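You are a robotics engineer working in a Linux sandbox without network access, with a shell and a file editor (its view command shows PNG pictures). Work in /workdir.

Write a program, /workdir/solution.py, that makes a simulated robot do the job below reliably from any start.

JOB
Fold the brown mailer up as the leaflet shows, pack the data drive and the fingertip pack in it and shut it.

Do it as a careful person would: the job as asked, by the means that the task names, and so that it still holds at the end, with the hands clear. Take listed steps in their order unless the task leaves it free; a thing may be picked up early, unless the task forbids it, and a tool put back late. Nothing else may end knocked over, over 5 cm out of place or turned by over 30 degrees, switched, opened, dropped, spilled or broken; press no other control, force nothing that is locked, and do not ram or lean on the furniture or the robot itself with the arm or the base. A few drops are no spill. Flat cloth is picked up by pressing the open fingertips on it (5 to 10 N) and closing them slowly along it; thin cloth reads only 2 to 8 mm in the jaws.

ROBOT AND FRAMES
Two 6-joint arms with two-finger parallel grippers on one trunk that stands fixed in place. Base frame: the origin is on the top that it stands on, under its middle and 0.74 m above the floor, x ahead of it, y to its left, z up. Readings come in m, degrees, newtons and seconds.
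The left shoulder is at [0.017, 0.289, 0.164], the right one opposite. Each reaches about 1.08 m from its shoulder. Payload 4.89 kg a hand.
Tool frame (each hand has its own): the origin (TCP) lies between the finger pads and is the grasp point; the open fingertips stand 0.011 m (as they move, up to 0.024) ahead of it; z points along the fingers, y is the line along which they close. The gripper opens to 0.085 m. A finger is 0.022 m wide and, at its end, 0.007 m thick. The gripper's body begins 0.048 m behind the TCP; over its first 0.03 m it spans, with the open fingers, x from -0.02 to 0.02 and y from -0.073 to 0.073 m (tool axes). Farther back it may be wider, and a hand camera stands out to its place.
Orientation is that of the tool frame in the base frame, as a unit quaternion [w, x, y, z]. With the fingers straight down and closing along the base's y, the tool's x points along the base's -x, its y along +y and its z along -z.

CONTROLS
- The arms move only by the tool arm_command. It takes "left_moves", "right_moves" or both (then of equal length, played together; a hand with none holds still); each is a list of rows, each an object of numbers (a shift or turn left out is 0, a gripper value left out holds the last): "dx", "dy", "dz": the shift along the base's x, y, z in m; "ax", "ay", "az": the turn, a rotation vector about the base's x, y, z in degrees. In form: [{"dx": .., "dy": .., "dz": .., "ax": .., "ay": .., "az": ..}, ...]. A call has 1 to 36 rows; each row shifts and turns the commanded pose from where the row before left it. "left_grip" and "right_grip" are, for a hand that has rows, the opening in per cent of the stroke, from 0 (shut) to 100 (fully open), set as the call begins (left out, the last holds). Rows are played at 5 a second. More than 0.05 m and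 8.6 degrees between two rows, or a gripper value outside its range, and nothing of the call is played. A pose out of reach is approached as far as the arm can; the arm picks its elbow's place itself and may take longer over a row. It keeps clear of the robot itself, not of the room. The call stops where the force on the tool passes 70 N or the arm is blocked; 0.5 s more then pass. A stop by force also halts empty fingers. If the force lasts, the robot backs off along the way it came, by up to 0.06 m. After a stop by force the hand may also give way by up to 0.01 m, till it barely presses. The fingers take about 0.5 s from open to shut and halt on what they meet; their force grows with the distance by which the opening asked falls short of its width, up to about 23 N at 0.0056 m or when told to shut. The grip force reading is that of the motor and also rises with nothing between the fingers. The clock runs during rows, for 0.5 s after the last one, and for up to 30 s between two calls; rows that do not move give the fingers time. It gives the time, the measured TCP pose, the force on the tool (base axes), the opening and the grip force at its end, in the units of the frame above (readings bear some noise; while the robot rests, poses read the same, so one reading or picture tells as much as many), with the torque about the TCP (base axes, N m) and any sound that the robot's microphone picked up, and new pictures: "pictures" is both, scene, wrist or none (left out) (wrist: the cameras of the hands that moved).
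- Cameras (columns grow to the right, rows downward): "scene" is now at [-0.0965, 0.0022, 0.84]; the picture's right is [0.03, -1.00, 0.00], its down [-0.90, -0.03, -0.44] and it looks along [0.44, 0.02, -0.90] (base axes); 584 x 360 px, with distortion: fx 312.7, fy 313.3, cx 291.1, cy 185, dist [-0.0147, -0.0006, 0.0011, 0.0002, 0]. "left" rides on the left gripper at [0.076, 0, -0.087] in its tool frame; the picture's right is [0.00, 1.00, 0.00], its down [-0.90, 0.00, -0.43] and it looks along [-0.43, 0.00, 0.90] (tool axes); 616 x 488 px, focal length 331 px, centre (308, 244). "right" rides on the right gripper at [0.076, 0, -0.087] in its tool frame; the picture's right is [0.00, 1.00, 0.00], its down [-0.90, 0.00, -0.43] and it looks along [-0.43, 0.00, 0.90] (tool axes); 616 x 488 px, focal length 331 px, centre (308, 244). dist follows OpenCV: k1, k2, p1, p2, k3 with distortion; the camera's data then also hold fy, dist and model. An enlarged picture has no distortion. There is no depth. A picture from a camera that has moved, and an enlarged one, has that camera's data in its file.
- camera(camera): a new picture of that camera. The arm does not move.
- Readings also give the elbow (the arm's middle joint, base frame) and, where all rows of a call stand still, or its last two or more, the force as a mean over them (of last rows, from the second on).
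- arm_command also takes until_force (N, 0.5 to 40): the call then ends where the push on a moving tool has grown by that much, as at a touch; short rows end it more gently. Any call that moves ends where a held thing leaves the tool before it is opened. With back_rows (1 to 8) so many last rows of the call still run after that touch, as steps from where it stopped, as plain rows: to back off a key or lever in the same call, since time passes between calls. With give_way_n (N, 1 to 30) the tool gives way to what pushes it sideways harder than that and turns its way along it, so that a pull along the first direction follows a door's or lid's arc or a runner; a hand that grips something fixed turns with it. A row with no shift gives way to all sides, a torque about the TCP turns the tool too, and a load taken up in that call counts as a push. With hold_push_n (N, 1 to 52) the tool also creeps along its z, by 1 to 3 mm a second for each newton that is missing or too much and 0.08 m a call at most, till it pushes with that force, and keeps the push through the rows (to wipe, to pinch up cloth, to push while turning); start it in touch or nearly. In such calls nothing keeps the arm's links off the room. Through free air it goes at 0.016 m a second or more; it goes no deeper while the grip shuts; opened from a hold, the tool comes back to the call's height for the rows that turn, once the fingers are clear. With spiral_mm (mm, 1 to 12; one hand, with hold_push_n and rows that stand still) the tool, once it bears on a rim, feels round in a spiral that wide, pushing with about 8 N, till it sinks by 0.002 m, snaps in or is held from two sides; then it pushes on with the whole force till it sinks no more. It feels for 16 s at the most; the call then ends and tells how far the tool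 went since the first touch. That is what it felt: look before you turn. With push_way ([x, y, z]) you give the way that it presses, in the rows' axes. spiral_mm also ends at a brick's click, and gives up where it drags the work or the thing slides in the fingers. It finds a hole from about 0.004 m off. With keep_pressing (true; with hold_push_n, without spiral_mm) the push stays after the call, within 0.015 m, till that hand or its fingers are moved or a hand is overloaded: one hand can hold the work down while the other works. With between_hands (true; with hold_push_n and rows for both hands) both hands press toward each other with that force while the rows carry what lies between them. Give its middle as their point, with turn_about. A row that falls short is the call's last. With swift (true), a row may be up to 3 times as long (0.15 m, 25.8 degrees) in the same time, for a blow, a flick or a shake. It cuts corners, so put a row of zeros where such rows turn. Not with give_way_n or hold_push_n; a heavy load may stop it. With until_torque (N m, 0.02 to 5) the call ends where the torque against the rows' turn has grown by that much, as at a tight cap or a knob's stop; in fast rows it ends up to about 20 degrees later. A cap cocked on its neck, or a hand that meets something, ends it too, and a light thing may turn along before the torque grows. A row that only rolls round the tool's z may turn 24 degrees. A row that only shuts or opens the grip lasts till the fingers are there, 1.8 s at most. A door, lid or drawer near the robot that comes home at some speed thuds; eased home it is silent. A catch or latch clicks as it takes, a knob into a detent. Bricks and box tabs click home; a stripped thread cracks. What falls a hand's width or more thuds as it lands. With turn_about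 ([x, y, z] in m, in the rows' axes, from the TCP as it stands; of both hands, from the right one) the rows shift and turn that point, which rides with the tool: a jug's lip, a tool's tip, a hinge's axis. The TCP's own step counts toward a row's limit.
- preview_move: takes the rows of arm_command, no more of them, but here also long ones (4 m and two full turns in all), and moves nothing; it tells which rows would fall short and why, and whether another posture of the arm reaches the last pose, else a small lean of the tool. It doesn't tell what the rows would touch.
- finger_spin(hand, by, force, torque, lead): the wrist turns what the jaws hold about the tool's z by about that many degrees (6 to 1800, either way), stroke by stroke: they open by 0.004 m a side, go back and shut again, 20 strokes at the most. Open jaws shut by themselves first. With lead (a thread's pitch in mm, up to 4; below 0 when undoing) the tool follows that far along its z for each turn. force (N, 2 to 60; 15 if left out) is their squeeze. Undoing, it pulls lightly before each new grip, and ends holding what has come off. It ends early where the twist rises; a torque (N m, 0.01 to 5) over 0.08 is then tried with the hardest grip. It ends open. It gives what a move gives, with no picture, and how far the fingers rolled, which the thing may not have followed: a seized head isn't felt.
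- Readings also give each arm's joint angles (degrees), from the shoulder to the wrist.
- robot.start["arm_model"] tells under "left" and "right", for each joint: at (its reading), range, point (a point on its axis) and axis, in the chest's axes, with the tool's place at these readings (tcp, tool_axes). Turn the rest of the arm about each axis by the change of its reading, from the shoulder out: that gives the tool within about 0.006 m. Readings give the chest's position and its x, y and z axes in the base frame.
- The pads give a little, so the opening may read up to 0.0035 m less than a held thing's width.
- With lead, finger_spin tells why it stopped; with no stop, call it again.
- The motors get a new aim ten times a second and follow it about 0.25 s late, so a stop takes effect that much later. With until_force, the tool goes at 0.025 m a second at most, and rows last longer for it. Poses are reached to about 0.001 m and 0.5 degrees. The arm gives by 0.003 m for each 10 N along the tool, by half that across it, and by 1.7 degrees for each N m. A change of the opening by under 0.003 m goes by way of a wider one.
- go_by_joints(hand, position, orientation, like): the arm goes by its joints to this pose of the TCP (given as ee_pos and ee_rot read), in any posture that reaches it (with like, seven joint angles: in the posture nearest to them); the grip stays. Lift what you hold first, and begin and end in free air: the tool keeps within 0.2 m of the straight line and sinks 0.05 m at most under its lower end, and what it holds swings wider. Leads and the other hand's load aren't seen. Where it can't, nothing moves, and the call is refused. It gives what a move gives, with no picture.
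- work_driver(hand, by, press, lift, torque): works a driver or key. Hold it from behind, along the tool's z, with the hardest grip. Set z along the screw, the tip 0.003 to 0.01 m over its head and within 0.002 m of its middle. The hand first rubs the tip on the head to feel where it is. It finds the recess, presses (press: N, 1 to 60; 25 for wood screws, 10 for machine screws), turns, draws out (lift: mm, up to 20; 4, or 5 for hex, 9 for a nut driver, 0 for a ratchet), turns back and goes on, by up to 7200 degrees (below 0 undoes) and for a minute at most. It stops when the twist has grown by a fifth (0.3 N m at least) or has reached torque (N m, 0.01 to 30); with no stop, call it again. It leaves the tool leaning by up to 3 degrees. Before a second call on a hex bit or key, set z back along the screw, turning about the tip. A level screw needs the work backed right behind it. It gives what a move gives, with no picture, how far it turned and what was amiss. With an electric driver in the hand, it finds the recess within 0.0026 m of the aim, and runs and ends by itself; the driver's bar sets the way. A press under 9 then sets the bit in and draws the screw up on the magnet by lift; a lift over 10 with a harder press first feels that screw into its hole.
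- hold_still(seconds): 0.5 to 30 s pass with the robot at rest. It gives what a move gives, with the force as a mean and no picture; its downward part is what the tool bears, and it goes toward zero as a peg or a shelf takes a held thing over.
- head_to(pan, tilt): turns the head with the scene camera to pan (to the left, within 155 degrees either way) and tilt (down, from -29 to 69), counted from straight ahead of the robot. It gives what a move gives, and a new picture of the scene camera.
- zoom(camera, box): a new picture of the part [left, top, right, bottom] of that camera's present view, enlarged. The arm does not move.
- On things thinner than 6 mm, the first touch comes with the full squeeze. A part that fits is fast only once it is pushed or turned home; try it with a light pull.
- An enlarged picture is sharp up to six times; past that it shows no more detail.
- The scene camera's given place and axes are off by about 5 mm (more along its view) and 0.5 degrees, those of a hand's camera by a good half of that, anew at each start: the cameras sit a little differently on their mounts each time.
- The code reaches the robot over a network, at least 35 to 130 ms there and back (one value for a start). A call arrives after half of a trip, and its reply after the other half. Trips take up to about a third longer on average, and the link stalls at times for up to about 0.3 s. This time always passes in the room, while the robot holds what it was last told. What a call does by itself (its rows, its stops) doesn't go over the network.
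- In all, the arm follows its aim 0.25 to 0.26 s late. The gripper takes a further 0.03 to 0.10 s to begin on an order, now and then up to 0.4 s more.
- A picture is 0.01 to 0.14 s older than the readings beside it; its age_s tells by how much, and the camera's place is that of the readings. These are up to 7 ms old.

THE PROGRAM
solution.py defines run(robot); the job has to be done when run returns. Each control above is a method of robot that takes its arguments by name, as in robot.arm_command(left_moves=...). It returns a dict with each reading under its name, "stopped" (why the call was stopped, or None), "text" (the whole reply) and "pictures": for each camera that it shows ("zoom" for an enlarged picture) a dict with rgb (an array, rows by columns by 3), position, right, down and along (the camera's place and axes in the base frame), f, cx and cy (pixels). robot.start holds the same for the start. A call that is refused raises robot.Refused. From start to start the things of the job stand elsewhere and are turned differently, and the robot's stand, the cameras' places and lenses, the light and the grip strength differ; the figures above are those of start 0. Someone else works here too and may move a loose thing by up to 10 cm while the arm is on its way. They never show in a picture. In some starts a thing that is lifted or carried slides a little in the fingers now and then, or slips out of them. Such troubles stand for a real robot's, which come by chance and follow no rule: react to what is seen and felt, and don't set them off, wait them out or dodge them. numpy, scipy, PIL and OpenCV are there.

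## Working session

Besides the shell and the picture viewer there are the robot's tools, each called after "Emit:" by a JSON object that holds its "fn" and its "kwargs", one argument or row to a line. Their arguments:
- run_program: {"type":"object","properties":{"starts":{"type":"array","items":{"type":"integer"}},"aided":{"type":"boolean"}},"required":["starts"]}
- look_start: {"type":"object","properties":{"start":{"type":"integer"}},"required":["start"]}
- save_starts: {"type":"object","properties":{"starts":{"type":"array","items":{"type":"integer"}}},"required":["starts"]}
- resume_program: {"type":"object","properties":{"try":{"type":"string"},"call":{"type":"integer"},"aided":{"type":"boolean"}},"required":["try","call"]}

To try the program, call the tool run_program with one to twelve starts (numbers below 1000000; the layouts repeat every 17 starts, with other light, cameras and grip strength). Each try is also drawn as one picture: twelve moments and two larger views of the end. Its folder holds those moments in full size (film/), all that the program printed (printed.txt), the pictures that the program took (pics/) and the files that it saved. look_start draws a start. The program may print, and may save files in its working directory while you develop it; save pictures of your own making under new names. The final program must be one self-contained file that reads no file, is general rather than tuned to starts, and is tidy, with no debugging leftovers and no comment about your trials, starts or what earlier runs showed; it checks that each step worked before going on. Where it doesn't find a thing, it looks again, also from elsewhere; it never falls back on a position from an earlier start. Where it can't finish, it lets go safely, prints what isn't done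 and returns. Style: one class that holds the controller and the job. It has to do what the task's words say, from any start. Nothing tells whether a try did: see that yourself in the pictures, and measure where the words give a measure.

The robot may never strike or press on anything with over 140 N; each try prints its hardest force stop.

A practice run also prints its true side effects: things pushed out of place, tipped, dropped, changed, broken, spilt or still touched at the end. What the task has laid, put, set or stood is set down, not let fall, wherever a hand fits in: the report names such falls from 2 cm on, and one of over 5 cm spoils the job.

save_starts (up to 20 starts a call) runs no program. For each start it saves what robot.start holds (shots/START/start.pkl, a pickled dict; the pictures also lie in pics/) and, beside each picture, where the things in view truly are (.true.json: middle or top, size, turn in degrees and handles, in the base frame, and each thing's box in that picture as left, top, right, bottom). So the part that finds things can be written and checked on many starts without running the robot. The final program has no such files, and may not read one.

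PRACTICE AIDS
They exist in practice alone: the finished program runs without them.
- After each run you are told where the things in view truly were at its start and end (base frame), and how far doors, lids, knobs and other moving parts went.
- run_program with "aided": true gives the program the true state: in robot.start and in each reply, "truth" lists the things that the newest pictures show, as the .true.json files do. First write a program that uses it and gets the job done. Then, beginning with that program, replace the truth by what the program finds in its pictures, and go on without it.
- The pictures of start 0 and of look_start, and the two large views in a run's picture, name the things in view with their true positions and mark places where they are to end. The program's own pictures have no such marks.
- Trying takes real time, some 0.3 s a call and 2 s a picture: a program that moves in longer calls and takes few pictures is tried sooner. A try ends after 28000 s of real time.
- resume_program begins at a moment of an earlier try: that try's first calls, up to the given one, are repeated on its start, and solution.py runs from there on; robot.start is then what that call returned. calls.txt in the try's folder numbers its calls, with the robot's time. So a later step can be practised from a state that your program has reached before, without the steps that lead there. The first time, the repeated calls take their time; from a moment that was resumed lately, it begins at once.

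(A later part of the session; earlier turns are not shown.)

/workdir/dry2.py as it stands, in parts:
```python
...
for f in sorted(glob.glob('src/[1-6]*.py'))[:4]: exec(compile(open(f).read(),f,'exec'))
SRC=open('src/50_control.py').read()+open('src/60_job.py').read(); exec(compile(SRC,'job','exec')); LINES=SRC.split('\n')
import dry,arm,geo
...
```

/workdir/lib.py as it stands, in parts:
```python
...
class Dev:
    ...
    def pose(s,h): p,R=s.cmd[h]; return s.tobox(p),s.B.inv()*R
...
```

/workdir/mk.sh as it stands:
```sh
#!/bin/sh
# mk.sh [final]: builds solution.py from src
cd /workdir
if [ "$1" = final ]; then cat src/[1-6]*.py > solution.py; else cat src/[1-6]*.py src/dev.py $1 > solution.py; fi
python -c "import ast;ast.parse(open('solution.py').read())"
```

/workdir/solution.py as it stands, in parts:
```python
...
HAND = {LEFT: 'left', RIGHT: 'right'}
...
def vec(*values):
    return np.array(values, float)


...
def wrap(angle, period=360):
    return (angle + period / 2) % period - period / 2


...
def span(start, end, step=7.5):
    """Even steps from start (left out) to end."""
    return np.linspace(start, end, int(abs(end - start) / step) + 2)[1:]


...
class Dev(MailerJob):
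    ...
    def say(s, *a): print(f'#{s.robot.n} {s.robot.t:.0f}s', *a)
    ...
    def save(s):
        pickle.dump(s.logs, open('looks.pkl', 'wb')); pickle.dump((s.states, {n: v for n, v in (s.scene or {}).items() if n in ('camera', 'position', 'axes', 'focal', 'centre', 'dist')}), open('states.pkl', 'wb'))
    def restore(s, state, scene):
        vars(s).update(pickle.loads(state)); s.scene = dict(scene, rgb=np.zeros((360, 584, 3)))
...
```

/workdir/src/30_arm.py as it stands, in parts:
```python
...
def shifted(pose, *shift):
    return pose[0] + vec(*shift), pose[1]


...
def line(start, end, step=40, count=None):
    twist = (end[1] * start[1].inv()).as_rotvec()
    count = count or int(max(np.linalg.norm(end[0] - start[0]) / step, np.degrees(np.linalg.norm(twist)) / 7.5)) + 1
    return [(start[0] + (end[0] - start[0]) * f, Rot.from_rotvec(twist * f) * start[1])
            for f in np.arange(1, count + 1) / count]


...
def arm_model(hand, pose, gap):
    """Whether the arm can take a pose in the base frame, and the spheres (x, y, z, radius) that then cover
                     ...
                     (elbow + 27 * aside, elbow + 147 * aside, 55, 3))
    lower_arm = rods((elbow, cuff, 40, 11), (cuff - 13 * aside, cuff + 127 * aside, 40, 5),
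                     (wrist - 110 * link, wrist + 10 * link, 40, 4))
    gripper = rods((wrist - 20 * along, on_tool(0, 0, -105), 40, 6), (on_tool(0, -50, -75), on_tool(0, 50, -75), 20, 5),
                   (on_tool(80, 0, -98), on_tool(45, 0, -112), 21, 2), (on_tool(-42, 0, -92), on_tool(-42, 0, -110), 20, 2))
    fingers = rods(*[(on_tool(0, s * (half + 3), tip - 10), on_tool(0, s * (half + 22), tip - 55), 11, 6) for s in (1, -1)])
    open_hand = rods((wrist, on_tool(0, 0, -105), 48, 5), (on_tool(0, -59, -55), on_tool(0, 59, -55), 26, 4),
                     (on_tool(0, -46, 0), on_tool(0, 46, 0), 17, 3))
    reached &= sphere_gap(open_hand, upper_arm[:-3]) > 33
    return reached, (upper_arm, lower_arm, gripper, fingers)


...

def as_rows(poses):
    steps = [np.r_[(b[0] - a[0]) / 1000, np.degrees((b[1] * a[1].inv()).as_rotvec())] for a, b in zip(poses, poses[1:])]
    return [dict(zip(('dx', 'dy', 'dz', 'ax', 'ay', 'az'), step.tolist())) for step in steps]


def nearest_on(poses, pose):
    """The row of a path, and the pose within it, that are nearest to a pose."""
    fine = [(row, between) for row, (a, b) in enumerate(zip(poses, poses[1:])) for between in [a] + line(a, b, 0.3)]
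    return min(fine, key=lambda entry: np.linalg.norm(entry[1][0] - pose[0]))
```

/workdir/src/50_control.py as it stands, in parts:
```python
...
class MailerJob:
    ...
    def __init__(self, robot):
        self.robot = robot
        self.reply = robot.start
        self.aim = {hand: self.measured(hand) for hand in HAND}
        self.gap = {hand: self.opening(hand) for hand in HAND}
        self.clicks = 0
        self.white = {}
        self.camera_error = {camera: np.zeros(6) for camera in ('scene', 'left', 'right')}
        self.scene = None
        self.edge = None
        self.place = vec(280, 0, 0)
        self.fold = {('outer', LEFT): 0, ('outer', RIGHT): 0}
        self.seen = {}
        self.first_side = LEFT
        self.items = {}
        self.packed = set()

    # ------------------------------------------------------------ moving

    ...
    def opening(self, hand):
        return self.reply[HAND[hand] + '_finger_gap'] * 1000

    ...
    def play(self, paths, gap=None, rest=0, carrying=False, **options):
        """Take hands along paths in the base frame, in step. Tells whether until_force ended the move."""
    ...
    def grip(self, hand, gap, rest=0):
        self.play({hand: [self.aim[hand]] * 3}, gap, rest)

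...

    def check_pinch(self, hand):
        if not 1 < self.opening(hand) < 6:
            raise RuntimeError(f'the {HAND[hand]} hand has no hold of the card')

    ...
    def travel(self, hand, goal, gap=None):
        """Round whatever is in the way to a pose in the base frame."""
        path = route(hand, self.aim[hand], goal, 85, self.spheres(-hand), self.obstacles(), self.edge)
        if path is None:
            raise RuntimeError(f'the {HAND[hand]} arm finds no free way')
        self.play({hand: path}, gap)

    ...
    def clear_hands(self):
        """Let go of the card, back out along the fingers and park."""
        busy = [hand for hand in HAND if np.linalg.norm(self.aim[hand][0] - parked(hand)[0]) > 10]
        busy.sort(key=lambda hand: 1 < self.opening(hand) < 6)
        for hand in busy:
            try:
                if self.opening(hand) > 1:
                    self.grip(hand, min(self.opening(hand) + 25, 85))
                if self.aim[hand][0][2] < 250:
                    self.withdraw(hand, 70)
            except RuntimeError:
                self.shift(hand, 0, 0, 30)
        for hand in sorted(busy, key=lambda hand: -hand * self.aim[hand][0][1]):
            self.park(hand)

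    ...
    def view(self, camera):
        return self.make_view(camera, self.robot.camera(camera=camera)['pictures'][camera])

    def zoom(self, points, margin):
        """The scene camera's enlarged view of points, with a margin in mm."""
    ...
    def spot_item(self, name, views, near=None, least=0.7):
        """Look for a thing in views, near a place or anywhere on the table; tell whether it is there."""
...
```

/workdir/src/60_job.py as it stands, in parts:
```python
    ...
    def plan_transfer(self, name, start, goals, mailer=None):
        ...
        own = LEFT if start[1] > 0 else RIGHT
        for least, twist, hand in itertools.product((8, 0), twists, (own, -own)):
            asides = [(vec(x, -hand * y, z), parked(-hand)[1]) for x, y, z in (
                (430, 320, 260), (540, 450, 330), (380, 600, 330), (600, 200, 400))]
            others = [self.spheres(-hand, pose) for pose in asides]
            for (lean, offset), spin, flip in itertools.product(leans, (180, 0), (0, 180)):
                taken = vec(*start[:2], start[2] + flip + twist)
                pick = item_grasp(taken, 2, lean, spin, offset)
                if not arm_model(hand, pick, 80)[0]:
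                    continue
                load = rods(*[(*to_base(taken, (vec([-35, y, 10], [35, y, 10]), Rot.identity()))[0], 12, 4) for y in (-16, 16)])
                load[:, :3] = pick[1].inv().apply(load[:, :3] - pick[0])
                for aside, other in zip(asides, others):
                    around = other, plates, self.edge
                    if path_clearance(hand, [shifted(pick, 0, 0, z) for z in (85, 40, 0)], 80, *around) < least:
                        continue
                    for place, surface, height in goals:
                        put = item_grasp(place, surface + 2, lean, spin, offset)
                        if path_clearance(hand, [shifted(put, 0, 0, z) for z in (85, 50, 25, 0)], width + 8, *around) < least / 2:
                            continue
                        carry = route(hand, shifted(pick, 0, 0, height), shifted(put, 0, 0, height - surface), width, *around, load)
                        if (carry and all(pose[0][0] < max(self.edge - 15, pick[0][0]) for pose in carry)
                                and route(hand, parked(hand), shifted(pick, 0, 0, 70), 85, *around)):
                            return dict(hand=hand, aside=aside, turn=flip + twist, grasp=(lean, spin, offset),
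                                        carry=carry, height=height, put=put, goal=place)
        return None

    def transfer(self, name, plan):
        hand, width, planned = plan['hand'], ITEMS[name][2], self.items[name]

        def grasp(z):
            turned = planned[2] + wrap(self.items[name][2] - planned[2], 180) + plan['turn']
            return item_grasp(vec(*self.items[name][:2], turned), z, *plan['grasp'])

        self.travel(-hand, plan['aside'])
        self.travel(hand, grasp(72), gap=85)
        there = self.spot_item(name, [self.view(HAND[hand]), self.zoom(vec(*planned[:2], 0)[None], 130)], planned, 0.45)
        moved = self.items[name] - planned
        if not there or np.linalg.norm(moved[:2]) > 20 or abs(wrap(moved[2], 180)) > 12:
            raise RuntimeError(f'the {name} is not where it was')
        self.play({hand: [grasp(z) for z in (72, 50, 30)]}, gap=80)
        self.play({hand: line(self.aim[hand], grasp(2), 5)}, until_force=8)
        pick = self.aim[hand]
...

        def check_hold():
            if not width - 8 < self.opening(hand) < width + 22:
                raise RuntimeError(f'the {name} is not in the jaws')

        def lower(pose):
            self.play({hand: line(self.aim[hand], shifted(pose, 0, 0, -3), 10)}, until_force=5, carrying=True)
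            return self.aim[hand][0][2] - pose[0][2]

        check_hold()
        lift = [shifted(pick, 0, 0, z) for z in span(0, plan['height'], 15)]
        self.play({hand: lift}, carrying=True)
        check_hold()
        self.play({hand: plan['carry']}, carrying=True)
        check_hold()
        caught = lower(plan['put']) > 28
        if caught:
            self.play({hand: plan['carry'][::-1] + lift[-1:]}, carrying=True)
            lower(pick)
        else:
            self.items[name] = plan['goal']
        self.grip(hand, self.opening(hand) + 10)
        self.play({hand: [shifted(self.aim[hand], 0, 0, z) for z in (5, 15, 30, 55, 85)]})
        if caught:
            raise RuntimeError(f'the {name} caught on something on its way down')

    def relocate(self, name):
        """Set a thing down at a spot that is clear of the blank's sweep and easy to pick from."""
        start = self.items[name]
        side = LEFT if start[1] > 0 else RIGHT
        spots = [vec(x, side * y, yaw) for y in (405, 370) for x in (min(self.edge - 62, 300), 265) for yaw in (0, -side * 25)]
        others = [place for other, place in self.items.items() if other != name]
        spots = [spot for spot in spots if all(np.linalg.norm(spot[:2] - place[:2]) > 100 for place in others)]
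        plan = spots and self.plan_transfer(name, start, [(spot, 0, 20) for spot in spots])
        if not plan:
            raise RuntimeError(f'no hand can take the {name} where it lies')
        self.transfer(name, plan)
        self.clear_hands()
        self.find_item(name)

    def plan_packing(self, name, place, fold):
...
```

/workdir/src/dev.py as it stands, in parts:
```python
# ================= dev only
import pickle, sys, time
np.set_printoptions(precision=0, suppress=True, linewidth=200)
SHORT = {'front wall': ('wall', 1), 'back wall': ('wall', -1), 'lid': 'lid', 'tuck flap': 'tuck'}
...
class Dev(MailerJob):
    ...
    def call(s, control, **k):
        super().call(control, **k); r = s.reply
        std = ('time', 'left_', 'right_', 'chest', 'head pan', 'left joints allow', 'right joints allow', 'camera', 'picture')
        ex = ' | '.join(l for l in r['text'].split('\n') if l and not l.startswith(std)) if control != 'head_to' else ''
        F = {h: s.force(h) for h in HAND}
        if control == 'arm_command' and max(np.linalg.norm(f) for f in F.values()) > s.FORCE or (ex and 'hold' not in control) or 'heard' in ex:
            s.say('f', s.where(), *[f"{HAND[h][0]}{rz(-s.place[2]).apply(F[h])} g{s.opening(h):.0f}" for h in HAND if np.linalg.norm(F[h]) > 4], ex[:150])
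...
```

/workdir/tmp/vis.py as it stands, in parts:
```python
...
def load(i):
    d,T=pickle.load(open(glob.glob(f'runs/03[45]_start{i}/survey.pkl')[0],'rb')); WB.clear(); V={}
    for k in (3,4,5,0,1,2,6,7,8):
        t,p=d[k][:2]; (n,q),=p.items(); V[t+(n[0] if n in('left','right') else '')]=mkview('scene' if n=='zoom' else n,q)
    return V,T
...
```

```bash
cd /workdir; python - <<'EOF'
p='src/30_arm.py'; s=open(p).read(); s=s.replace("upper_arm[:-3]) > 33","upper_arm[:-3]) > 35"); open(p,'w').write(s)
p='src/60_job.py'; s=open(p).read()
s=s.replace('''                if not arm_model(hand, pick, 80)[0]:
                    continue
''','''                if not arm_model(hand, pick, 80)[0] or any(alike(pick, tried) for tried in self.tried_grasps):
                    continue
''')
s=s.replace("carry=carry, height=height, put=put, goal=place)","pick=pick, carry=carry, height=height, put=put, goal=place)")
a=s.index("        self.travel(-hand, plan['aside'])"); b=s.index("    def relocate")
s=s[:a]+'''        def check_hold():
            if not self.holds(hand, width):
                raise RuntimeError(f'the {name} is not in the jaws')

        def lower(pose):
            self.play({hand: line(self.aim[hand], shifted(pose, 0, 0, -3), 10)}, until_force=5, carrying=True)
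            return self.aim[hand][0][2] - pose[0][2]

        self.tried_grasps.append(plan['pick'])
        self.travel(-hand, plan['aside'])
        self.travel(hand, grasp(72), gap=85)
        there = self.spot_item(name, [self.view(HAND[hand]), self.zoom(vec(*planned[:2], 0)[None], 130)], planned, 0.45)
        moved = self.items[name] - planned
        if not there or np.linalg.norm(moved[:2]) > 20 or abs(wrap(moved[2], 180)) > 12:
            raise RuntimeError(f'the {name} is not where it was')
        self.play({hand: [grasp(z) for z in (72, 50, 30)]}, gap=80)
        self.play({hand: line(self.aim[hand], grasp(2), 5)}, until_force=8)
        pick = self.aim[hand]
        lift = [shifted(pick, 0, 0, z) for z in span(0, plan['height'], 15)]
        self.grip(hand, 0, rest=1)
        try:
            for path in (lift, plan['carry']):
                check_hold()
                self.play({hand: path}, carrying=True)
            check_hold()
            if lower(plan['put']) > 28:
                raise RuntimeError(f'the {name} caught on something on its way down')
            self.items[name] = plan['goal']
        except RuntimeError:
            if self.holds(hand, width):
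                way = [pick, *lift, *plan['carry'], plan['put']]
                self.play({hand: way[nearest_on(way, self.aim[hand])[0]:0:-1] + lift[:1]}, carrying=True)
                lower(pick)
            raise
        finally:
            self.grip(hand, min(max(self.opening(hand), width) + 10, 85))
            self.play({hand: [shifted(self.aim[hand], 0, 0, z) for z in span(0, max(110 - self.aim[hand][0][2], 10), 15)]})

'''+s[b:]
open(p,'w').write(s)
p='src/50_control.py'; s=open(p).read()
s=s.replace("        self.packed = set()\n","        self.packed = set()\n        self.tried_grasps = []\n")
s=s.replace("    def check_pinch(self","    def holds(self, hand, width):\n        return width - 8 < self.opening(hand) < width + 22\n\n    def check_pinch(self")
open(p,'w').write(s)
p='src/30_arm.py'; s=open(p).read()
s=s.replace("def as_rows(","def alike(one, other):\n    return np.linalg.norm(one[0] - other[0]) < 10 and np.degrees((one[1] * other[1].inv()).magnitude()) < 4\n\n\ndef as_rows(")
open(p,'w').write(s)
EOF
cat > res.sh <<'EOF'
#!/bin/sh
# res.sh RUN CALL STEP [again]: solution.py that resumes at a step
cd /workdir
python - "$@" > tmp/x_res.py <<'PY'
import pickle,sys
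st,scene=pickle.load(open(f'runs/{sys.argv[1]}/states.pkl','rb')); n=max(k for k in st if k<=int(sys.argv[2]))
print(f'''
def run(robot):
    job = Dev(robot); job.restore({st[n]!r}, pickle.loads({pickle.dumps(scene)!r})); job.robot.n = {sys.argv[2]}
    steps = job.steps()[{sys.argv[3]}:]
    if {len(sys.argv)>4}:
        first = steps[0]; job.clear_hands(); steps[0] = (first[0], lambda again: first[1](True), first[2])
    job.steps = lambda: steps
    try: job.run()
    finally: job.say('end'); job.save(); robot.head_to(pan=150, tilt=0)
''')
PY
./mk.sh tmp/x_res.py
EOF
chmod +x res.sh; FAST=1 python dry2.py 0 1 2 3 4 5 > tmp/d1.txt & FAST=1 python dry2.py 6 7 8 9 10 > tmp/d2.txt & FAST=1 python dry2.py 11 12 13 14 15 16 > tmp/d3.txt; wait; cat tmp/d[123].txt; nproc
```

```text
0 438 [309. -43.  25.] side -1 y 30 way []; d:R(30, 180, 0)t0->[281. -35.   0.]; f:L(25, 180, 0)t0->[281.  35.   0.] 224 calls 578s cpu 8 
1 438 [269. 108. -14.] side 1 y -30 way []; f:L(45, 0, 0)t180->[300. 405.   0.]; d:R(25, 180, 0)t0->[281. -35.   0.]; f:L(25, 180, 0)t0->[281.  35.   0.] 239 calls 609s cpu 8 
2 438 [ 278. -135.  -26.] side -1 y 30 way []; d:R(25, 180, 0)t0->[281. -35.   0.]; f:L(25, 180, 0)t180->[281.  35.   0.] 229 calls 591s cpu 7 
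3 338 [184. -84. -10.] side 1 y -90 way []; d:R(25, 180, 0)t0->[264. -35.   0.]; f:L(25, 180, 0)t180->[264.  35.   0.] 224 calls 587s cpu 17 
4 438 [297. 178. -30.] side 1 y -30 way []; d:R(10, 0, 0)t0->[ 300. -405.    0.]; d:R(25, 180, 0)t0->[281. -35.   0.]; f:L(25, 180, 0)t180->[281.  35.   0.] 240 calls 616s cpu 5 
5 388 [227.  51.  18.] side -1 y 90 way []; d:R(30, 180, 0)t0->[281. -35.   0.]; f:L(30, 180, 0)t180->[281.  35.   0.] 225 calls 583s cpu 5 
6 388 [261. -47. -20.] side 1 y -90 way []; d:R(25, 180, 0)t180->[281. -35.   0.]; f:L(40, 180, -16)t0->[281.  35.   0.] 224 calls 585s cpu 11 
7 388 [250.  56.  12.] side -1 y 90 way []; d:R(25, 180, 0)t180->[ 300. -405.    0.]; d:R(25, 180, 0)t0->[281. -35.   0.]; f:L(25, 180, 0)t0->[281.  35.   0.] 240 calls 618s cpu 58 
8 388 [213. -11. -18.] side -1 y 30 way []; d:R(45, 180, 0)t168->[ 300. -405.    0.]; d:R(25, 180, 0)t0->[281. -35.   0.]; f:L(25, 180, 0)t180->[281.  35.   0.] 242 calls 624s cpu 6 
9 438 [278. -25. -11.] side -1 y 30 way []; f:L(35, 0, 0)t168->[300. 405.   0.]; d:R(25, 180, 0)t0->[281. -35.   0.]; f:L(25, 180, 0)t0->[281.  35.   0.] 240 calls 611s cpu 5 
10 388 [240. -12.  -8.] side 1 y -90 way ['f']; f:L(25, 0, 0)t180->[300. 405.   0.]; d:R(25, 180, 0)t180->[281. -35.   0.]; f:L(25, 180, 0)t0->[281.  35.   0.] 239 calls 607s cpu 3 
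11 338 [170.  -1. -11.] side 1 y -90 way ['f']; f:L(25, 180, 0)t180->[276. 405.   0.]; d:R(25, 0, 0)t180->[264. -35.   0.]; f:L(25, 180, 0)t0->[264.  35.   0.] 238 calls 605s cpu 7 
12 438 [277. -54.  10.] side 1 y -30 way []; d:L(55, 0, 0)t0aside[ 600. -200.  400.]->[ 300. -405.   25.] 19 calls 37s cpu 3 While folding the front and back walls: the right arm finds no free way
While letting go: the right arm finds no free way
Not done: folding the front
13 388 [251.  -4. -20.] side 1 y -90 way []; d:R(45, 0, 0)t0->[ 300. -405.    0.]; d:R(25, 180, 0)t0->[281. -35.   0.]; f:L(25, 180, 0)t0->[281.  35.   0.] 238 calls 607s cpu 8 
14 388 [258.  24.  16.] side -1 y 90 way []; d:R(25, 180, 0)t0->[281. -35.   0.]; f:L(25, 180, 0)t180->[281.  35.   0.] 223 calls 565s cpu 7 
15 438 [281.   9.  28.] side -1 y 30 way []; d:R(25, 180, 0)t0->[281. -35.   0.]; f:L(35, 180, -8)t0->[281.  35.   0.] 224 calls 578s cpu 7 
16 388 [255. -44.  12.] side -1 y 30 way []; d:R(25, 180, 0)t0->[281. -35.   0.]; f:L(25, 180, 0)t0->[281.  35.   0.] 225 calls 580s cpu 8 
2
```

```bash
cd /workdir; sed -i 's/key=lambda hand: -hand \* self.aim\[hand\]\[0\]\[1\]/key=lambda hand: hand * self.aim[hand][0][1]/' src/50_control.py; FAST=1 python dry2.py 12; ./mk.sh
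```

```text
12 438 [277. -54.  10.] side 1 y -30 way []; d:L(55, 0, 0)t0aside[ 600. -200.  400.]->[ 300. -405.   25.]; f:R(45, 180, 0)t0aside[600. 200. 400.]->[300. 405. -25.] 34 calls 69s cpu 3 While folding the front and back walls: the right arm finds no free way
While letting go: the right arm finds no free way
Not done: folding the front
```

Emit:
{"fn": "run_program", "kwargs": {
  "starts": [0,11,5],
  "aided": true
}}

```text
start 0: the program ran to its end; ended at 1022 s after 438 calls; force stops 0; side effects: none; picture: runs/038_start0/film.png
truly, at the start (base frame, m): brown mailer middle [0.309, -0.043, 0.002], turned 115.0 degrees; data drive middle [0.298, -0.397, 0.008], turned 86.0 degrees; brown mailer inside top [0.305, -0.045, 0.003], turned 115.0 degrees; fingertip pack middle [0.193, 0.295, 0.01], turned -58.0 degrees; brown mailer front wall middle [0.397, -0.001, 0.002], turned to 0.0 degrees (shut 90.0, open 0.0); brown mailer right front ear middle [0.338, 0.12, 0.002], turned to -0.0 degrees (shut 90.0, open 0.0); brown mailer left front ear middle [0.454, -0.124, 0.002], turned to -0.0 degrees (shut 90.0, open 0.0); brown mailer right outer wall middle [0.249, 0.083, 0.002], turned to 0.0 degrees (shut 90.0, open 0.0); brown mailer left inner wall middle [0.398, -0.232, 0.002], turned to 0.0 degrees (shut 90.0, open 0.0); brown mailer right wall top middle [0.234, 0.115, 0.002], turned to 0.0 degrees (shut 90.0, open 0.0); brown mailer right inner wall middle [0.219, 0.146, 0.002], turned to 0.0 degrees (shut 90.0, open 0.0); brown mailer left wall top middle [0.383, -0.201, 0.002], turned to 0.0 degrees (shut 90.0, open 0.0)
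truly, at the end (base frame, m): brown mailer middle [0.283, -0.001, 0.002], turned 90.0 degrees; data drive middle [0.278, -0.039, 0.011], turned 0.0 degrees; brown mailer inside top [0.279, -0.001, 0.003], turned 90.0 degrees; fingertip pack middle [0.193, 0.295, 0.01], turned -58.0 degrees; brown mailer left lid wing middle [0.208, -0.121, 0.131], turned to 1.2 degrees (shut 90.0, open 0.0); brown mailer left wall top middle [0.282, -0.106, 0.064], turned to 93.7 degrees (shut 90.0, open 0.0); brown mailer right lid wing middle [0.209, 0.12, 0.131], turned to 0.1 degrees (shut 90.0, open 0.0); brown mailer right wall top middle [0.284, 0.104, 0.065], turned to 90.9 degrees (shut 90.0, open 0.0); brown mailer left outer wall middle [0.282, -0.109, 0.033], turned to 89.6 degrees (shut 90.0, open 0.0); brown mailer right outer wall middle [0.284, 0.108, 0.033], turned to 89.5 degrees (shut 90.0, open 0.0); brown mailer right inner wall middle [0.284, 0.101, 0.033], turned to 88.5 degrees (shut 90.0, open 0.0); brown mailer right back ear middle [0.245, 0.105, 0.034], turned to 89.6 degrees (shut 90.0, open 0.0); brown mailer tuck flap middle [0.202, 0.0, 0.222], turned to -0.0 degrees (shut 90.0, open 0.0); brown mailer front wall middle [0.351, -0.001, 0.033], turned to 88.5 degrees (shut 90.0, open 0.0); brown mailer lid middle [0.208, 0.0, 0.129], turned to 0.2 degrees (shut 90.0, open 0.0); brown mailer back wall middle [0.215, 0.0, 0.033], turned to 86.2 degrees (shut 90.0, open 0.0)
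truly, parts that move: brown mailer front wall turns from 90 (shut) to 0 (open) degrees: 0 at the start, -0.6 to 134.4 on the way, 88.5 at the end; brown mailer right front ear turns from 90 (shut) to 0 (open) degrees: -0 at the start, -0.2 to 155.4 on the way, 89.6 at the end; brown mailer left front ear turns from 90 (shut) to 0 (open) degrees: -0 at the start, -5.2 to 150.1 on the way, 89.6 at the end; brown mailer right outer wall turns from 90 (shut) to 0 (open) degrees: 0 at the start, 0 to 90.4 on the way, 89.5 at the end; brown mailer left inner wall turns from 90 (shut) to 0 (open) degrees: 0 at the start, 0 to 109.2 on the way, 85.7 at the end; brown mailer right wall top turns from 90 (shut) to 0 (open) degrees: 0 at the start, 0 to 98.8 on the way, 90.9 at the end; brown mailer right inner wall turns from 90 (shut) to 0 (open) degrees: 0 at the start, 0 to 106.8 on the way, 88.5 at the end; brown mailer left wall top turns from 90 (shut) to 0 (open) degrees: 0 at the start, 0 to 98.1 on the way, 93.7 at the end
t 0 z 0.011
#349 808s I find_item:997 data False true [278. -39.   0.] err [-0.  3. -0.] tilt 0 z 0.011
#352 814s I find_item:1004 data False true [278. -39.   0.] err [-0.  3. -0.] tilt 0 z 0.011
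#356 825s I find_item:1004 data False true [278. -39.   0.] err [-0.  3. -0.] tilt 0 z 0.011
#360 833s I find_item:1004 data False true [278. -39.   0.] err [-0.  3. -0.] tilt 0 z 0.011
#364 838s I find_item:1004 data False true [278. -39.   0.] err [-0.  3. -0.] tilt 0 z 0.011
#368 847s I find_item:1004 data False true [278. -39.   0.] err [-0.  3. -0.] tilt 0 z 0.011
#372 859s I find_item:1004 data False true [278. -39.   0.] err [-0.  3. -0.] tilt 0 z 0.011
#376 870s I find_item:1004 data False true [278. -39.   0.] err [-0.  3. -0.] tilt 0 z 0.011
#380 881s I find_item:1004 data False true [278. -39.   0.] err [-0.  3. -0.] tilt 0 z 0.011
#384 891s I find_item:1004 data False true [278. -39.   0.] err [-0.  3. -0.] tilt 0 z 0.011
#388 900s I find_item:1004 data False true [278. -39.   0.] err [-0.  3. -0.] tilt 0 z 0.011
While packing the data drive: the data drive is not seen
#392 905s L pack:1134 [282.  -3.  -0.] moved [ 0. -0.  0.] err [-1. -2. -0.] q0.91 
#396 919s I look_inside:1125 data False true [278. -39.   0.] err [-0.  3. -0.] tilt 0 z 0.011
#397 919s I find_item:997 data False true [278. -39.   0.] err [-0.  3. -0.] tilt 0 z 0.011
#400 925s I find_item:1004 data False true [278. -39.   0.] err [-0.  3. -0.] tilt 0 z 0.011
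#404 936s I find_item:1004 data False true [278. -39.   0.] err [-0.  3. -0.] tilt 0 z 0.011
#408 945s I find_item:1004 data False true [278. -39.   0.] err [-0.  3. -0.] tilt 0 z 0.011
#412 950s I find_item:1004 data False true [278. -39.   0.] err [-0.  3. -0.] tilt 0 z 0.011
#416 959s I find_item:1004 data False true [278. -39.   0.] err [-0.  3. -0.] tilt 0 z 0.011
#420 971s I find_item:1004 data False true [278. -39.   0.] err [-0.  3. -0.] tilt 0 z 0.011
#424 983s I find_item:1004 data False true [278. -39.   0.] err [-0.  3. -0.] tilt 0 z 0.011
#428 994s I find_item:1004 data False true [278. -39.   0.] err [-0.  3. -0.] tilt 0 z 0.011
#432 1004s I find_item:1004 data False true [278. -39.   0.] err [-0.  3. -0.] tilt 0 z 0.011
#436 1013s I find_item:1004 data False true [278. -39.   0.] err [-0.  3. -0.] tilt 0 z 0.011
While packing the data drive: the data drive is not seen
Not done: packing the data drive, packing the fingertip pack, folding the left wing, folding the right wing, shutting the lid
#437 1018s end cpu 101

start 11: the program ran to its end; ended at 435 s after 186 calls; force stops 3, the hardest at 85 N; side effects: none; picture: runs/038_start11/film.png
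truly, at the start (base frame, m): brown mailer middle [0.17, -0.001, 0.002], turned 79.0 degrees; data drive middle [0.241, -0.348, 0.008], turned 160.0 degrees; brown mailer inside top [0.166, 0.0, 0.003], turned 79.0 degrees; fingertip pack middle [0.04, 0.245, 0.01], turned 109.0 degrees
truly, at the end (base frame, m): brown mailer middle [0.254, -0.002, 0.002], turned 39.0 degrees; data drive middle [0.241, -0.348, 0.008], turned 160.0 degrees; brown mailer inside top [0.252, 0.001, 0.003], turned 39.0 degrees; fingertip pack middle [0.277, 0.407, 0.01], turned 180.0 degrees; brown mailer right lid wing middle [0.275, 0.163, 0.12], turned to -0.2 degrees (shut 90.0, open 0.0); brown mailer right inner wall middle [0.374, 0.096, 0.078], turned to 47.6 degrees (shut 90.0, open 0.0); brown mailer right wall top middle [0.377, 0.098, 0.045], turned to 14.1 degrees (shut 90.0, open 0.0); brown mailer right back ear middle [0.314, 0.106, 0.038], turned to 70.3 degrees (shut 90.0, open 0.0); brown mailer right outer wall middle [0.357, 0.082, 0.022], turned to 39.5 degrees (shut 90.0, open 0.0); brown mailer tuck flap middle [0.152, 0.121, 0.199], turned to -0.9 degrees (shut 90.0, open 0.0); brown mailer lid middle [0.182, 0.086, 0.119], turned to -15.8 degrees (shut 90.0, open 0.0); brown mailer front wall middle [0.301, -0.06, 0.032], turned to 75.7 degrees (shut 90.0, open 0.0); brown mailer left front ear middle [0.197, -0.145, 0.031], turned to -0.3 degrees (shut 90.0, open 0.0); brown mailer right front ear middle [0.363, 0.029, 0.038], turned to 90.9 degrees (shut 90.0, open 0.0); brown mailer back wall middle [0.207, 0.055, 0.032], turned to 76.0 degrees (shut 90.0, open 0.0); brown mailer left outer wall middle [0.146, -0.091, 0.002], turned to -0.0 degrees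 (shut 90.0, open 0.0)
truly, parts that move: brown mailer right front ear turns from 90 (shut) to 0 (open) degrees: -0 at the start, -3.1 to 154.5 on the way, 90.9 at the end; brown mailer left front ear turns from 90 (shut) to 0 (open) degrees: -0 at the start, -0.3 to 0.2 on the way, -0.3 at the end; brown mailer front wall turns from 90 (shut) to 0 (open) degrees: 0 at the start, -0.7 to 134.4 on the way, 75.7 at the end; brown mailer right wall top turns from 90 (shut) to 0 (open) degrees: 0 at the start, -0.1 to 19 on the way, 14.1 at the end; brown mailer right inner wall turns from 90 (shut) to 0 (open) degrees: 0 at the start, 0 to 88 on the way, 47.6 at the end; brown mailer right outer wall turns from 90 (shut) to 0 (open) degrees: 0 at the start, -3.6 to 91.2 on the way, 39.5 at the end; brown mailer left outer wall turns from 90 (shut) to 0 (open) degrees: 0 at the start, 0 to 0.8 on the way, -0 at the end; brown mailer left wall top turns from 90 (shut) to 0 (open) degrees: 0 at the start, 0 to 0.1 on the way, 0 at the end
 clear_hands:876 stops so far: 2, the hardest at 85 N
#159 383s f clear_hands:874 stops so far: 2, the hardest at 85 N
#160 384s f clear_hands:876 stops so far: 2, the hardest at 85 N
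#161 392s f park:863 stops so far: 2, the hardest at 85 N
#162 393s f park:863 stops so far: 2, the hardest at 85 N
#163 398s f park:863 stops so far: 2, the hardest at 85 N
#166 398s L close_side:1354 [250.   0. -49.] moved [-2. -0.  0.] err [-0. -1. -0.] q0.65 I+48/36 be+69/89 FW76 BW69/82 O+->51 T+->20 I+->30
#167 402s f hold_front_wall:1283 stops so far: 2, the hardest at 85 N
#168 406s f hold_front_wall:1284 stops so far: 2, the hardest at 85 N
#169 406s L hold_front_wall:1285 [250.   1. -49.] moved [-0.  0.  0.] err [-0. -0. -0.] q0.30 BW69/87 I+48/33
#170 408s f hold_front_wall:1287 stops so far: 2, the hardest at 85 N
#171 410s f hold_front_wall:1288 stops so far: 2, the hardest at 85 N
#172 411s f hold_front_wall:1289 stops so far: 2, the hardest at 85 N
#173 412s f carry:837 stops so far: 2, the hardest at 85 N
#174 412s L close_side:1358 [250.   1. -49.] moved [-5.  1.  1.] err [-1. -1.  0.] q0.14 FW88 BW69/88 be+68/89
#175 412s L close_side:1363 [250.   1. -49.] moved [-0. -0.  0.] err [-1. -1.  0.] q0.18 BW69/84 be+68/89
#176 412s L close_side:1363 [250.   2. -49.] moved [ 0.  0. -0.] err [-1. -0.  0.] q0.16 BW69/84 be+68/89
#177 418s f right_back_wall:1309 stops so far: 2, the hardest at 85 N
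#178 419s f right_back_wall:1310 stops so far: 2, the hardest at 85 N
#179 420s f right_back_wall:1311 l[-9.  3. 15.] g0 r[ 4. -3.  0.] g3 stops so far: 2, the hardest at 85 N
#180 422s f right_back_wall:1312 l[-3.  1. 10.] g0 stops so far: 3, the hardest at 85 N | stopped in row 6 (left hand): the force on the tool passed its limit at 76 N (the readings are from after the s
While closing the first side wall: stopped in row 6 (left hand): the force on the tool passed its limit at 76 N (the readings are from after the stop); the commanded pose is now the measured one
#181 423s f clear_hands:876 stops so far: 3, the hardest at 85 N
#182 424s f clear_hands:874 stops so far: 3, the hardest at 85 N
#183 425s f clear_hands:876 stops so far: 3, the hardest at 85 N
#184 430s f park:863 stops so far: 3, the hardest at 85 N
#185 432s f park:863 stops so far: 3, the hardest at 85 N
Not done: closing the first side wall, closing the second side wall, packing the data drive, packing the fingertip pack, folding the left wing, folding the right wing, shutting the lid
#185 432s end cpu 38

start 5: the program ran to its end; ended at 988 s after 439 calls; force stops 0; side effects: none; picture: runs/038_start5/film.png
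truly, at the start (base frame, m): brown mailer middle [0.227, 0.051, 0.002], turned 108.0 degrees; data drive middle [0.226, -0.377, 0.008], turned 58.0 degrees; brown mailer inside top [0.223, 0.05, 0.003], turned 108.0 degrees; fingertip pack middle [0.207, 0.379, 0.01], turned 145.0 degrees; brown mailer left front ear middle [0.361, -0.048, 0.002], turned to -0.0 degrees (shut 90.0, open 0.0); brown mailer left inner wall middle [0.291, -0.148, 0.002], turned to 0.0 degrees (shut 90.0, open 0.0); brown mailer left wall top middle [0.281, -0.115, 0.002], turned to 0.0 degrees (shut 90.0, open 0.0); brown mailer left outer wall middle [0.27, -0.082, 0.002], turned to 0.0 degrees (shut 90.0, open 0.0); brown mailer front wall middle [0.32, 0.081, 0.002], turned to 0.0 degrees (shut 90.0, open 0.0)
truly, at the end (base frame, m): brown mailer middle [0.285, -0.001, 0.002], turned 90.0 degrees; data drive middle [0.275, -0.037, 0.011], turned 0.0 degrees; brown mailer inside top [0.281, -0.001, 0.003], turned 90.0 degrees; fingertip pack middle [0.207, 0.379, 0.01], turned 145.0 degrees; brown mailer left wall top middle [0.285, -0.106, 0.065], turned to 82.6 degrees (shut 90.0, open 0.0); brown mailer left lid wing middle [0.209, -0.121, 0.131], turned to 0.4 degrees (shut 90.0, open 0.0); brown mailer right lid wing middle [0.209, 0.12, 0.131], turned to 0.1 degrees (shut 90.0, open 0.0); brown mailer right wall top middle [0.285, 0.104, 0.064], turned to 94.3 degrees (shut 90.0, open 0.0); brown mailer left outer wall middle [0.285, -0.109, 0.033], turned to 89.6 degrees (shut 90.0, open 0.0); brown mailer right outer wall middle [0.285, 0.108, 0.033], turned to 89.6 degrees (shut 90.0, open 0.0); brown mailer right inner wall middle [0.285, 0.1, 0.033], turned to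 85.0 degrees (shut 90.0, open 0.0); brown mailer right back ear middle [0.246, 0.104, 0.034], turned to 89.6 degrees (shut 90.0, open 0.0); brown mailer tuck flap middle [0.202, -0.001, 0.222], turned to -0.0 degrees (shut 90.0, open 0.0); brown mailer front wall middle [0.352, -0.001, 0.033], turned to 88.7 degrees (shut 90.0, open 0.0); brown mailer lid middle [0.209, -0.001, 0.129], turned to -0.1 degrees (shut 90.0, open 0.0); brown mailer back wall middle [0.216, -0.001, 0.033], turned to 85.9 degrees (shut 90.0, open 0.0)
truly, parts that move: brown mailer left front ear turns from 90 (shut) to 0 (open) degrees: -0 at the start, -7.9 to 155.3 on the way, 89.6 at the end; brown mailer left inner wall turns from 90 (shut) to 0 (open) degrees: 0 at the start, 0 to 109.6 on the way, 96.7 at the end; brown mailer left wall top turns from 90 (shut) to 0 (open) degrees: 0 at the start, -0.2 to 94.4 on the way, 82.6 at the end; brown mailer left outer wall turns from 90 (shut) to 0 (open) degrees: 0 at the start, -4.2 to 90.6 on the way, 89.6 at the end; brown mailer front wall turns from 90 (shut) to 0 (open) degrees: 0 at the start, 0 to 134 on the way, 88.7 at the end; brown mailer right front ear turns from 90 (shut) to 0 (open) degrees: -0 at the start, -0 to 149.7 on the way, 89.6 at the end; brown mailer right outer wall turns from 90 (shut) to 0 (open) degrees: 0 at the start, -0.7 to 90.4 on the way, 89.6 at the end; brown mailer left back ear turns from 90 (shut) to 0 (open) degrees: 0 at the start, -27.8 to 147.1 on the way, 89.6 at the end
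5s I look_inside:1125 data False true [275. -37.   0.] err [5. 2. 0.] tilt 0 z 0.011
#350 785s I find_item:997 data False true [275. -37.   0.] err [5. 2. 0.] tilt 0 z 0.011
#353 790s I find_item:1004 data False true [275. -37.   0.] err [5. 2. 0.] tilt 0 z 0.011
#357 800s I find_item:1004 data False true [275. -37.   0.] err [5. 2. 0.] tilt 0 z 0.011
#361 808s I find_item:1004 data False true [275. -37.   0.] err [5. 2. 0.] tilt 0 z 0.011
#365 812s I find_item:1004 data False true [275. -37.   0.] err [5. 2. 0.] tilt 0 z 0.011
#369 820s I find_item:1004 data False true [275. -37.   0.] err [5. 2. 0.] tilt 0 z 0.011
#373 832s I find_item:1004 data False true [275. -37.   0.] err [5. 2. 0.] tilt 0 z 0.011
#377 842s I find_item:1004 data False true [275. -37.   0.] err [5. 2. 0.] tilt 0 z 0.011
#381 853s I find_item:1004 data False true [275. -37.   0.] err [5. 2. 0.] tilt 0 z 0.011
#385 862s I find_item:1004 data False true [275. -37.   0.] err [5. 2. 0.] tilt 0 z 0.011
#389 870s I find_item:1004 data False true [275. -37.   0.] err [5. 2. 0.] tilt 0 z 0.011
While packing the data drive: the data drive is not seen
#393 875s L pack:1134 [285.  -2.  -0.] moved [ 0. -0.  0.] err [ 0. -1. -0.] q0.89 
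#397 888s I look_inside:1125 data False true [275. -37.   0.] err [5. 2. 0.] tilt 0 z 0.011
#398 888s I find_item:997 data False true [275. -37.   0.] err [5. 2. 0.] tilt 0 z 0.011
#401 893s I find_item:1004 data False true [275. -37.   0.] err [5. 2. 0.] tilt 0 z 0.011
#405 904s I find_item:1004 data False true [275. -37.   0.] err [5. 2. 0.] tilt 0 z 0.011
#409 912s I find_item:1004 data False true [275. -37.   0.] err [5. 2. 0.] tilt 0 z 0.011
#413 916s I find_item:1004 data False true [275. -37.   0.] err [5. 2. 0.] tilt 0 z 0.011
#417 925s I find_item:1004 data False true [275. -37.   0.] err [5. 2. 0.] tilt 0 z 0.011
#421 936s I find_item:1004 data False true [275. -37.   0.] err [5. 2. 0.] tilt 0 z 0.011
#425 948s I find_item:1004 data False true [275. -37.   0.] err [5. 2. 0.] tilt 0 z 0.011
#429 958s I find_item:1004 data False true [275. -37.   0.] err [5. 2. 0.] tilt 0 z 0.011
#433 967s I find_item:1004 data False true [275. -37.   0.] err [5. 2. 0.] tilt 0 z 0.011
#437 976s I find_item:1004 data False true [275. -37.   0.] err [5. 2. 0.] tilt 0 z 0.011
While packing the data drive: the data drive is not seen
Not done: packing the data drive, packing the fingertip pack, folding the left wing, folding the right wing, shutting the lid
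#438 981s end cpu 94
```

```bash
cd /workdir; python - <<'EOF'
p='src/dev.py'; s=open(p).read()
s=s.replace("import pickle, sys, time\n","import pickle, sys, time, builtins\nLOG = open('log.txt', 'w')\ndef print(*a): builtins.print(*a, file=LOG, flush=True)\n")
s=s.replace("'camera', 'picture')","'camera', 'picture', 'stops so far')")
open(p,'w').write(s)
EOF
grep -v "stops so far: [0-9], the hardest at [0-9]* N$" runs/038_start11/printed.txt | cut -c1-220 | head -48
```

```text
#9 12s I survey:972 data True true [ 241. -348.  160.] err [-0. -2. -0.] tilt 0 z 0.008
#9 12s I survey:972 fing True true [ 40. 245. 109.] err [-1.  0.  0.] tilt 0 z 0.01
#10 26s survey [170.  -2. -11.] err [-0.3, -0.7, -0.1] edge 338.0
#13 26s L fold_end_walls:1226 [170.  -2. -11.] moved [-0.  0.  0.] err [-0. -1. -0.] q0.91 
#13 26s turn (1, array([275., -90., -90.]), ['fingertip pack'])
#14 26s I find_item:997 fing True true [ 40. 245. 109.] err [-2.  0.  1.] tilt 0 z 0.01
#14 26s transfer fing 1 (25, 180, 0) 0 [276. 405.   0.]
#19 42s I transfer:1069 fing True true [ 40. 245. 109.] err [ 0. -0.  1.] tilt 0 z 0.01
#25 54s f lower:1063 stopped in row 3 (left hand): the force on the tool changed by as much as was asked; the commanded pose now lies on the row's line, as far along as th
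#32 69s I find_item:997 fing False true [277. 407. 180.] err [-1. -2.  0.] tilt 0 z 0.01
#35 75s I find_item:1004 fing True true [277. 407. 180.] err [-1.  0. -0.] tilt 0 z 0.01
#39 80s L turn_blank:1196 [170.  -2. -11.] moved [ 0. -0. -0.] err [-0. -1. -0.] q0.91 
#43 86s L turn_blank:1203 [170.  -1. -11.] moved [ 0.  0. -0.] err [-0. -0. -0.] q0.85 
#57 114s L fold_end_walls:1233 [273. -88. -89.] moved [-2.  2.  1.] err [ 0. -1.  0.] q0.96 
#73 170s f overfold_back_wall:1271 l[-19.  -6.  18.] g0 r[15.  4. -1.] g3 
#80 189s L fold_end_walls:1262 [258. -36. -86.] moved [-7. -6.  4.] err [-1. -1. -0.] q0.87 be+-19 FW74 BW86
#83 193s L hold_front_wall:1285 [259. -36. -86.] moved [0. 0. 0.] err [-0. -1. -0.] q0.88 
#88 201s L close_side:1358 [256.   2. -50.] moved [ 1.  2. -0.] err [-1. -0. -0.] q0.80 FW89 BW83 be--19
#90 211s f fold_ear:1297 l[-19.  39.  48.] g0 r[ 14. -18.   6.] g3 
#91 217s f fold_ear:1298 the right wrist leant on something, up to 9 N
#101 246s L close_side:1363 [247.   9. -48.] moved [-9.  8.  3.] err [-9.  7.  2.] q0.57 fe+91 be+16/89 BW79 be--15
#102 246s L close_side:1363 [247.   9. -48.] moved [-0. -0. -0.] err [-9.  7.  2.] q0.57 be+16/89
#118 295s f roll_side:1328 l[ 1.  6. 31.] g84 r[-1. -2. -5.] g3 
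#119 296s f roll_side:1328 l[2. 2. 7.] g65 stops so far: 1, the hardest at 80 N | stopped in row 6 (left hand): the force on the tool passed its limit at 80 N (the readings are from after the s
While closing the first side wall: stopped in row 6 (left hand): the force on the tool passed its limit at 80 N (the readings are from after the stop); the commanded pose is now the measured one
#129 316s L close_side:1354 [253.   1. -50.] moved [ 6. -8. -2.] err [-1. -1.  0.] q0.56 I+38/31 T+14/20 be+65/89 O+46 FW76 BW65/83 O+->51 T+->20 I+->30
#132 325s L hold_front_wall:1285 [253.   1. -50.] moved [0. 0. 0.] err [-1. -1.  0.] q0.34 BW65/89 be--11
#137 332s L close_side:1358 [252.   1. -49.] moved [-3.  1.  1.] err [-0. -0.  1.] q0.35 FW88 BW66/90 be+65/89
#138 332s L close_side:1363 [252.   1. -49.] moved [-0.  0.  0.] err [-0. -0.  1.] q0.34 BW66/90 be+65/89
#139 332s L close_side:1363 [252.   1. -49.] moved [-0. -0. -0.] err [-0. -0.  1.] q0.14 BW66/90 be+65/89
#156 379s f roll_side:1328 l[ 1.  7. 17.] g42 r[ 1. -7. -0.] g3 stops so far: 2, the hardest at 85 N | stopped in row 4 (left hand): the force on the tool passed its limit at 85 N (the readings are from after the s
While closing the first side wall: stopped in row 4 (left hand): the force on the tool passed its limit at 85 N (the readings are from after the stop); the commanded pose is now the measured one
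#166 398s L close_side:1354 [250.   0. -49.] moved [-2. -0.  0.] err [-0. -1. -0.] q0.65 I+48/36 be+69/89 FW76 BW69/82 O+->51 T+->20 I+->30
#169 406s L hold_front_wall:1285 [250.   1. -49.] moved [-0.  0.  0.] err [-0. -0. -0.] q0.30 BW69/87 I+48/33
#174 412s L close_side:1358 [250.   1. -49.] moved [-5.  1.  1.] err [-1. -1.  0.] q0.14 FW88 BW69/88 be+68/89
#175 412s L close_side:1363 [250.   1. -49.] moved [-0. -0.  0.] err [-1. -1.  0.] q0.18 BW69/84 be+68/89
#176 412s L close_side:1363 [250.   2. -49.] moved [ 0.  0. -0.] err [-1. -0.  0.] q0.16 BW69/84 be+68/89
#180 422s f right_back_wall:1312 l[-3.  1. 10.] g0 stops so far: 3, the hardest at 85 N | stopped in row 6 (left hand): the force on the tool passed its limit at 76 N (the readings are from after the s
While closing the first side wall: stopped in row 6 (left hand): the force on the tool passed its limit at 76 N (the readings are from after the stop); the commanded pose is now the measured one
Not done: closing the first side wall, closing the second side wall, packing the data drive, packing the fingertip pack, folding the left wing, folding the right wing, shutting the lid
#185 432s end cpu 38
```

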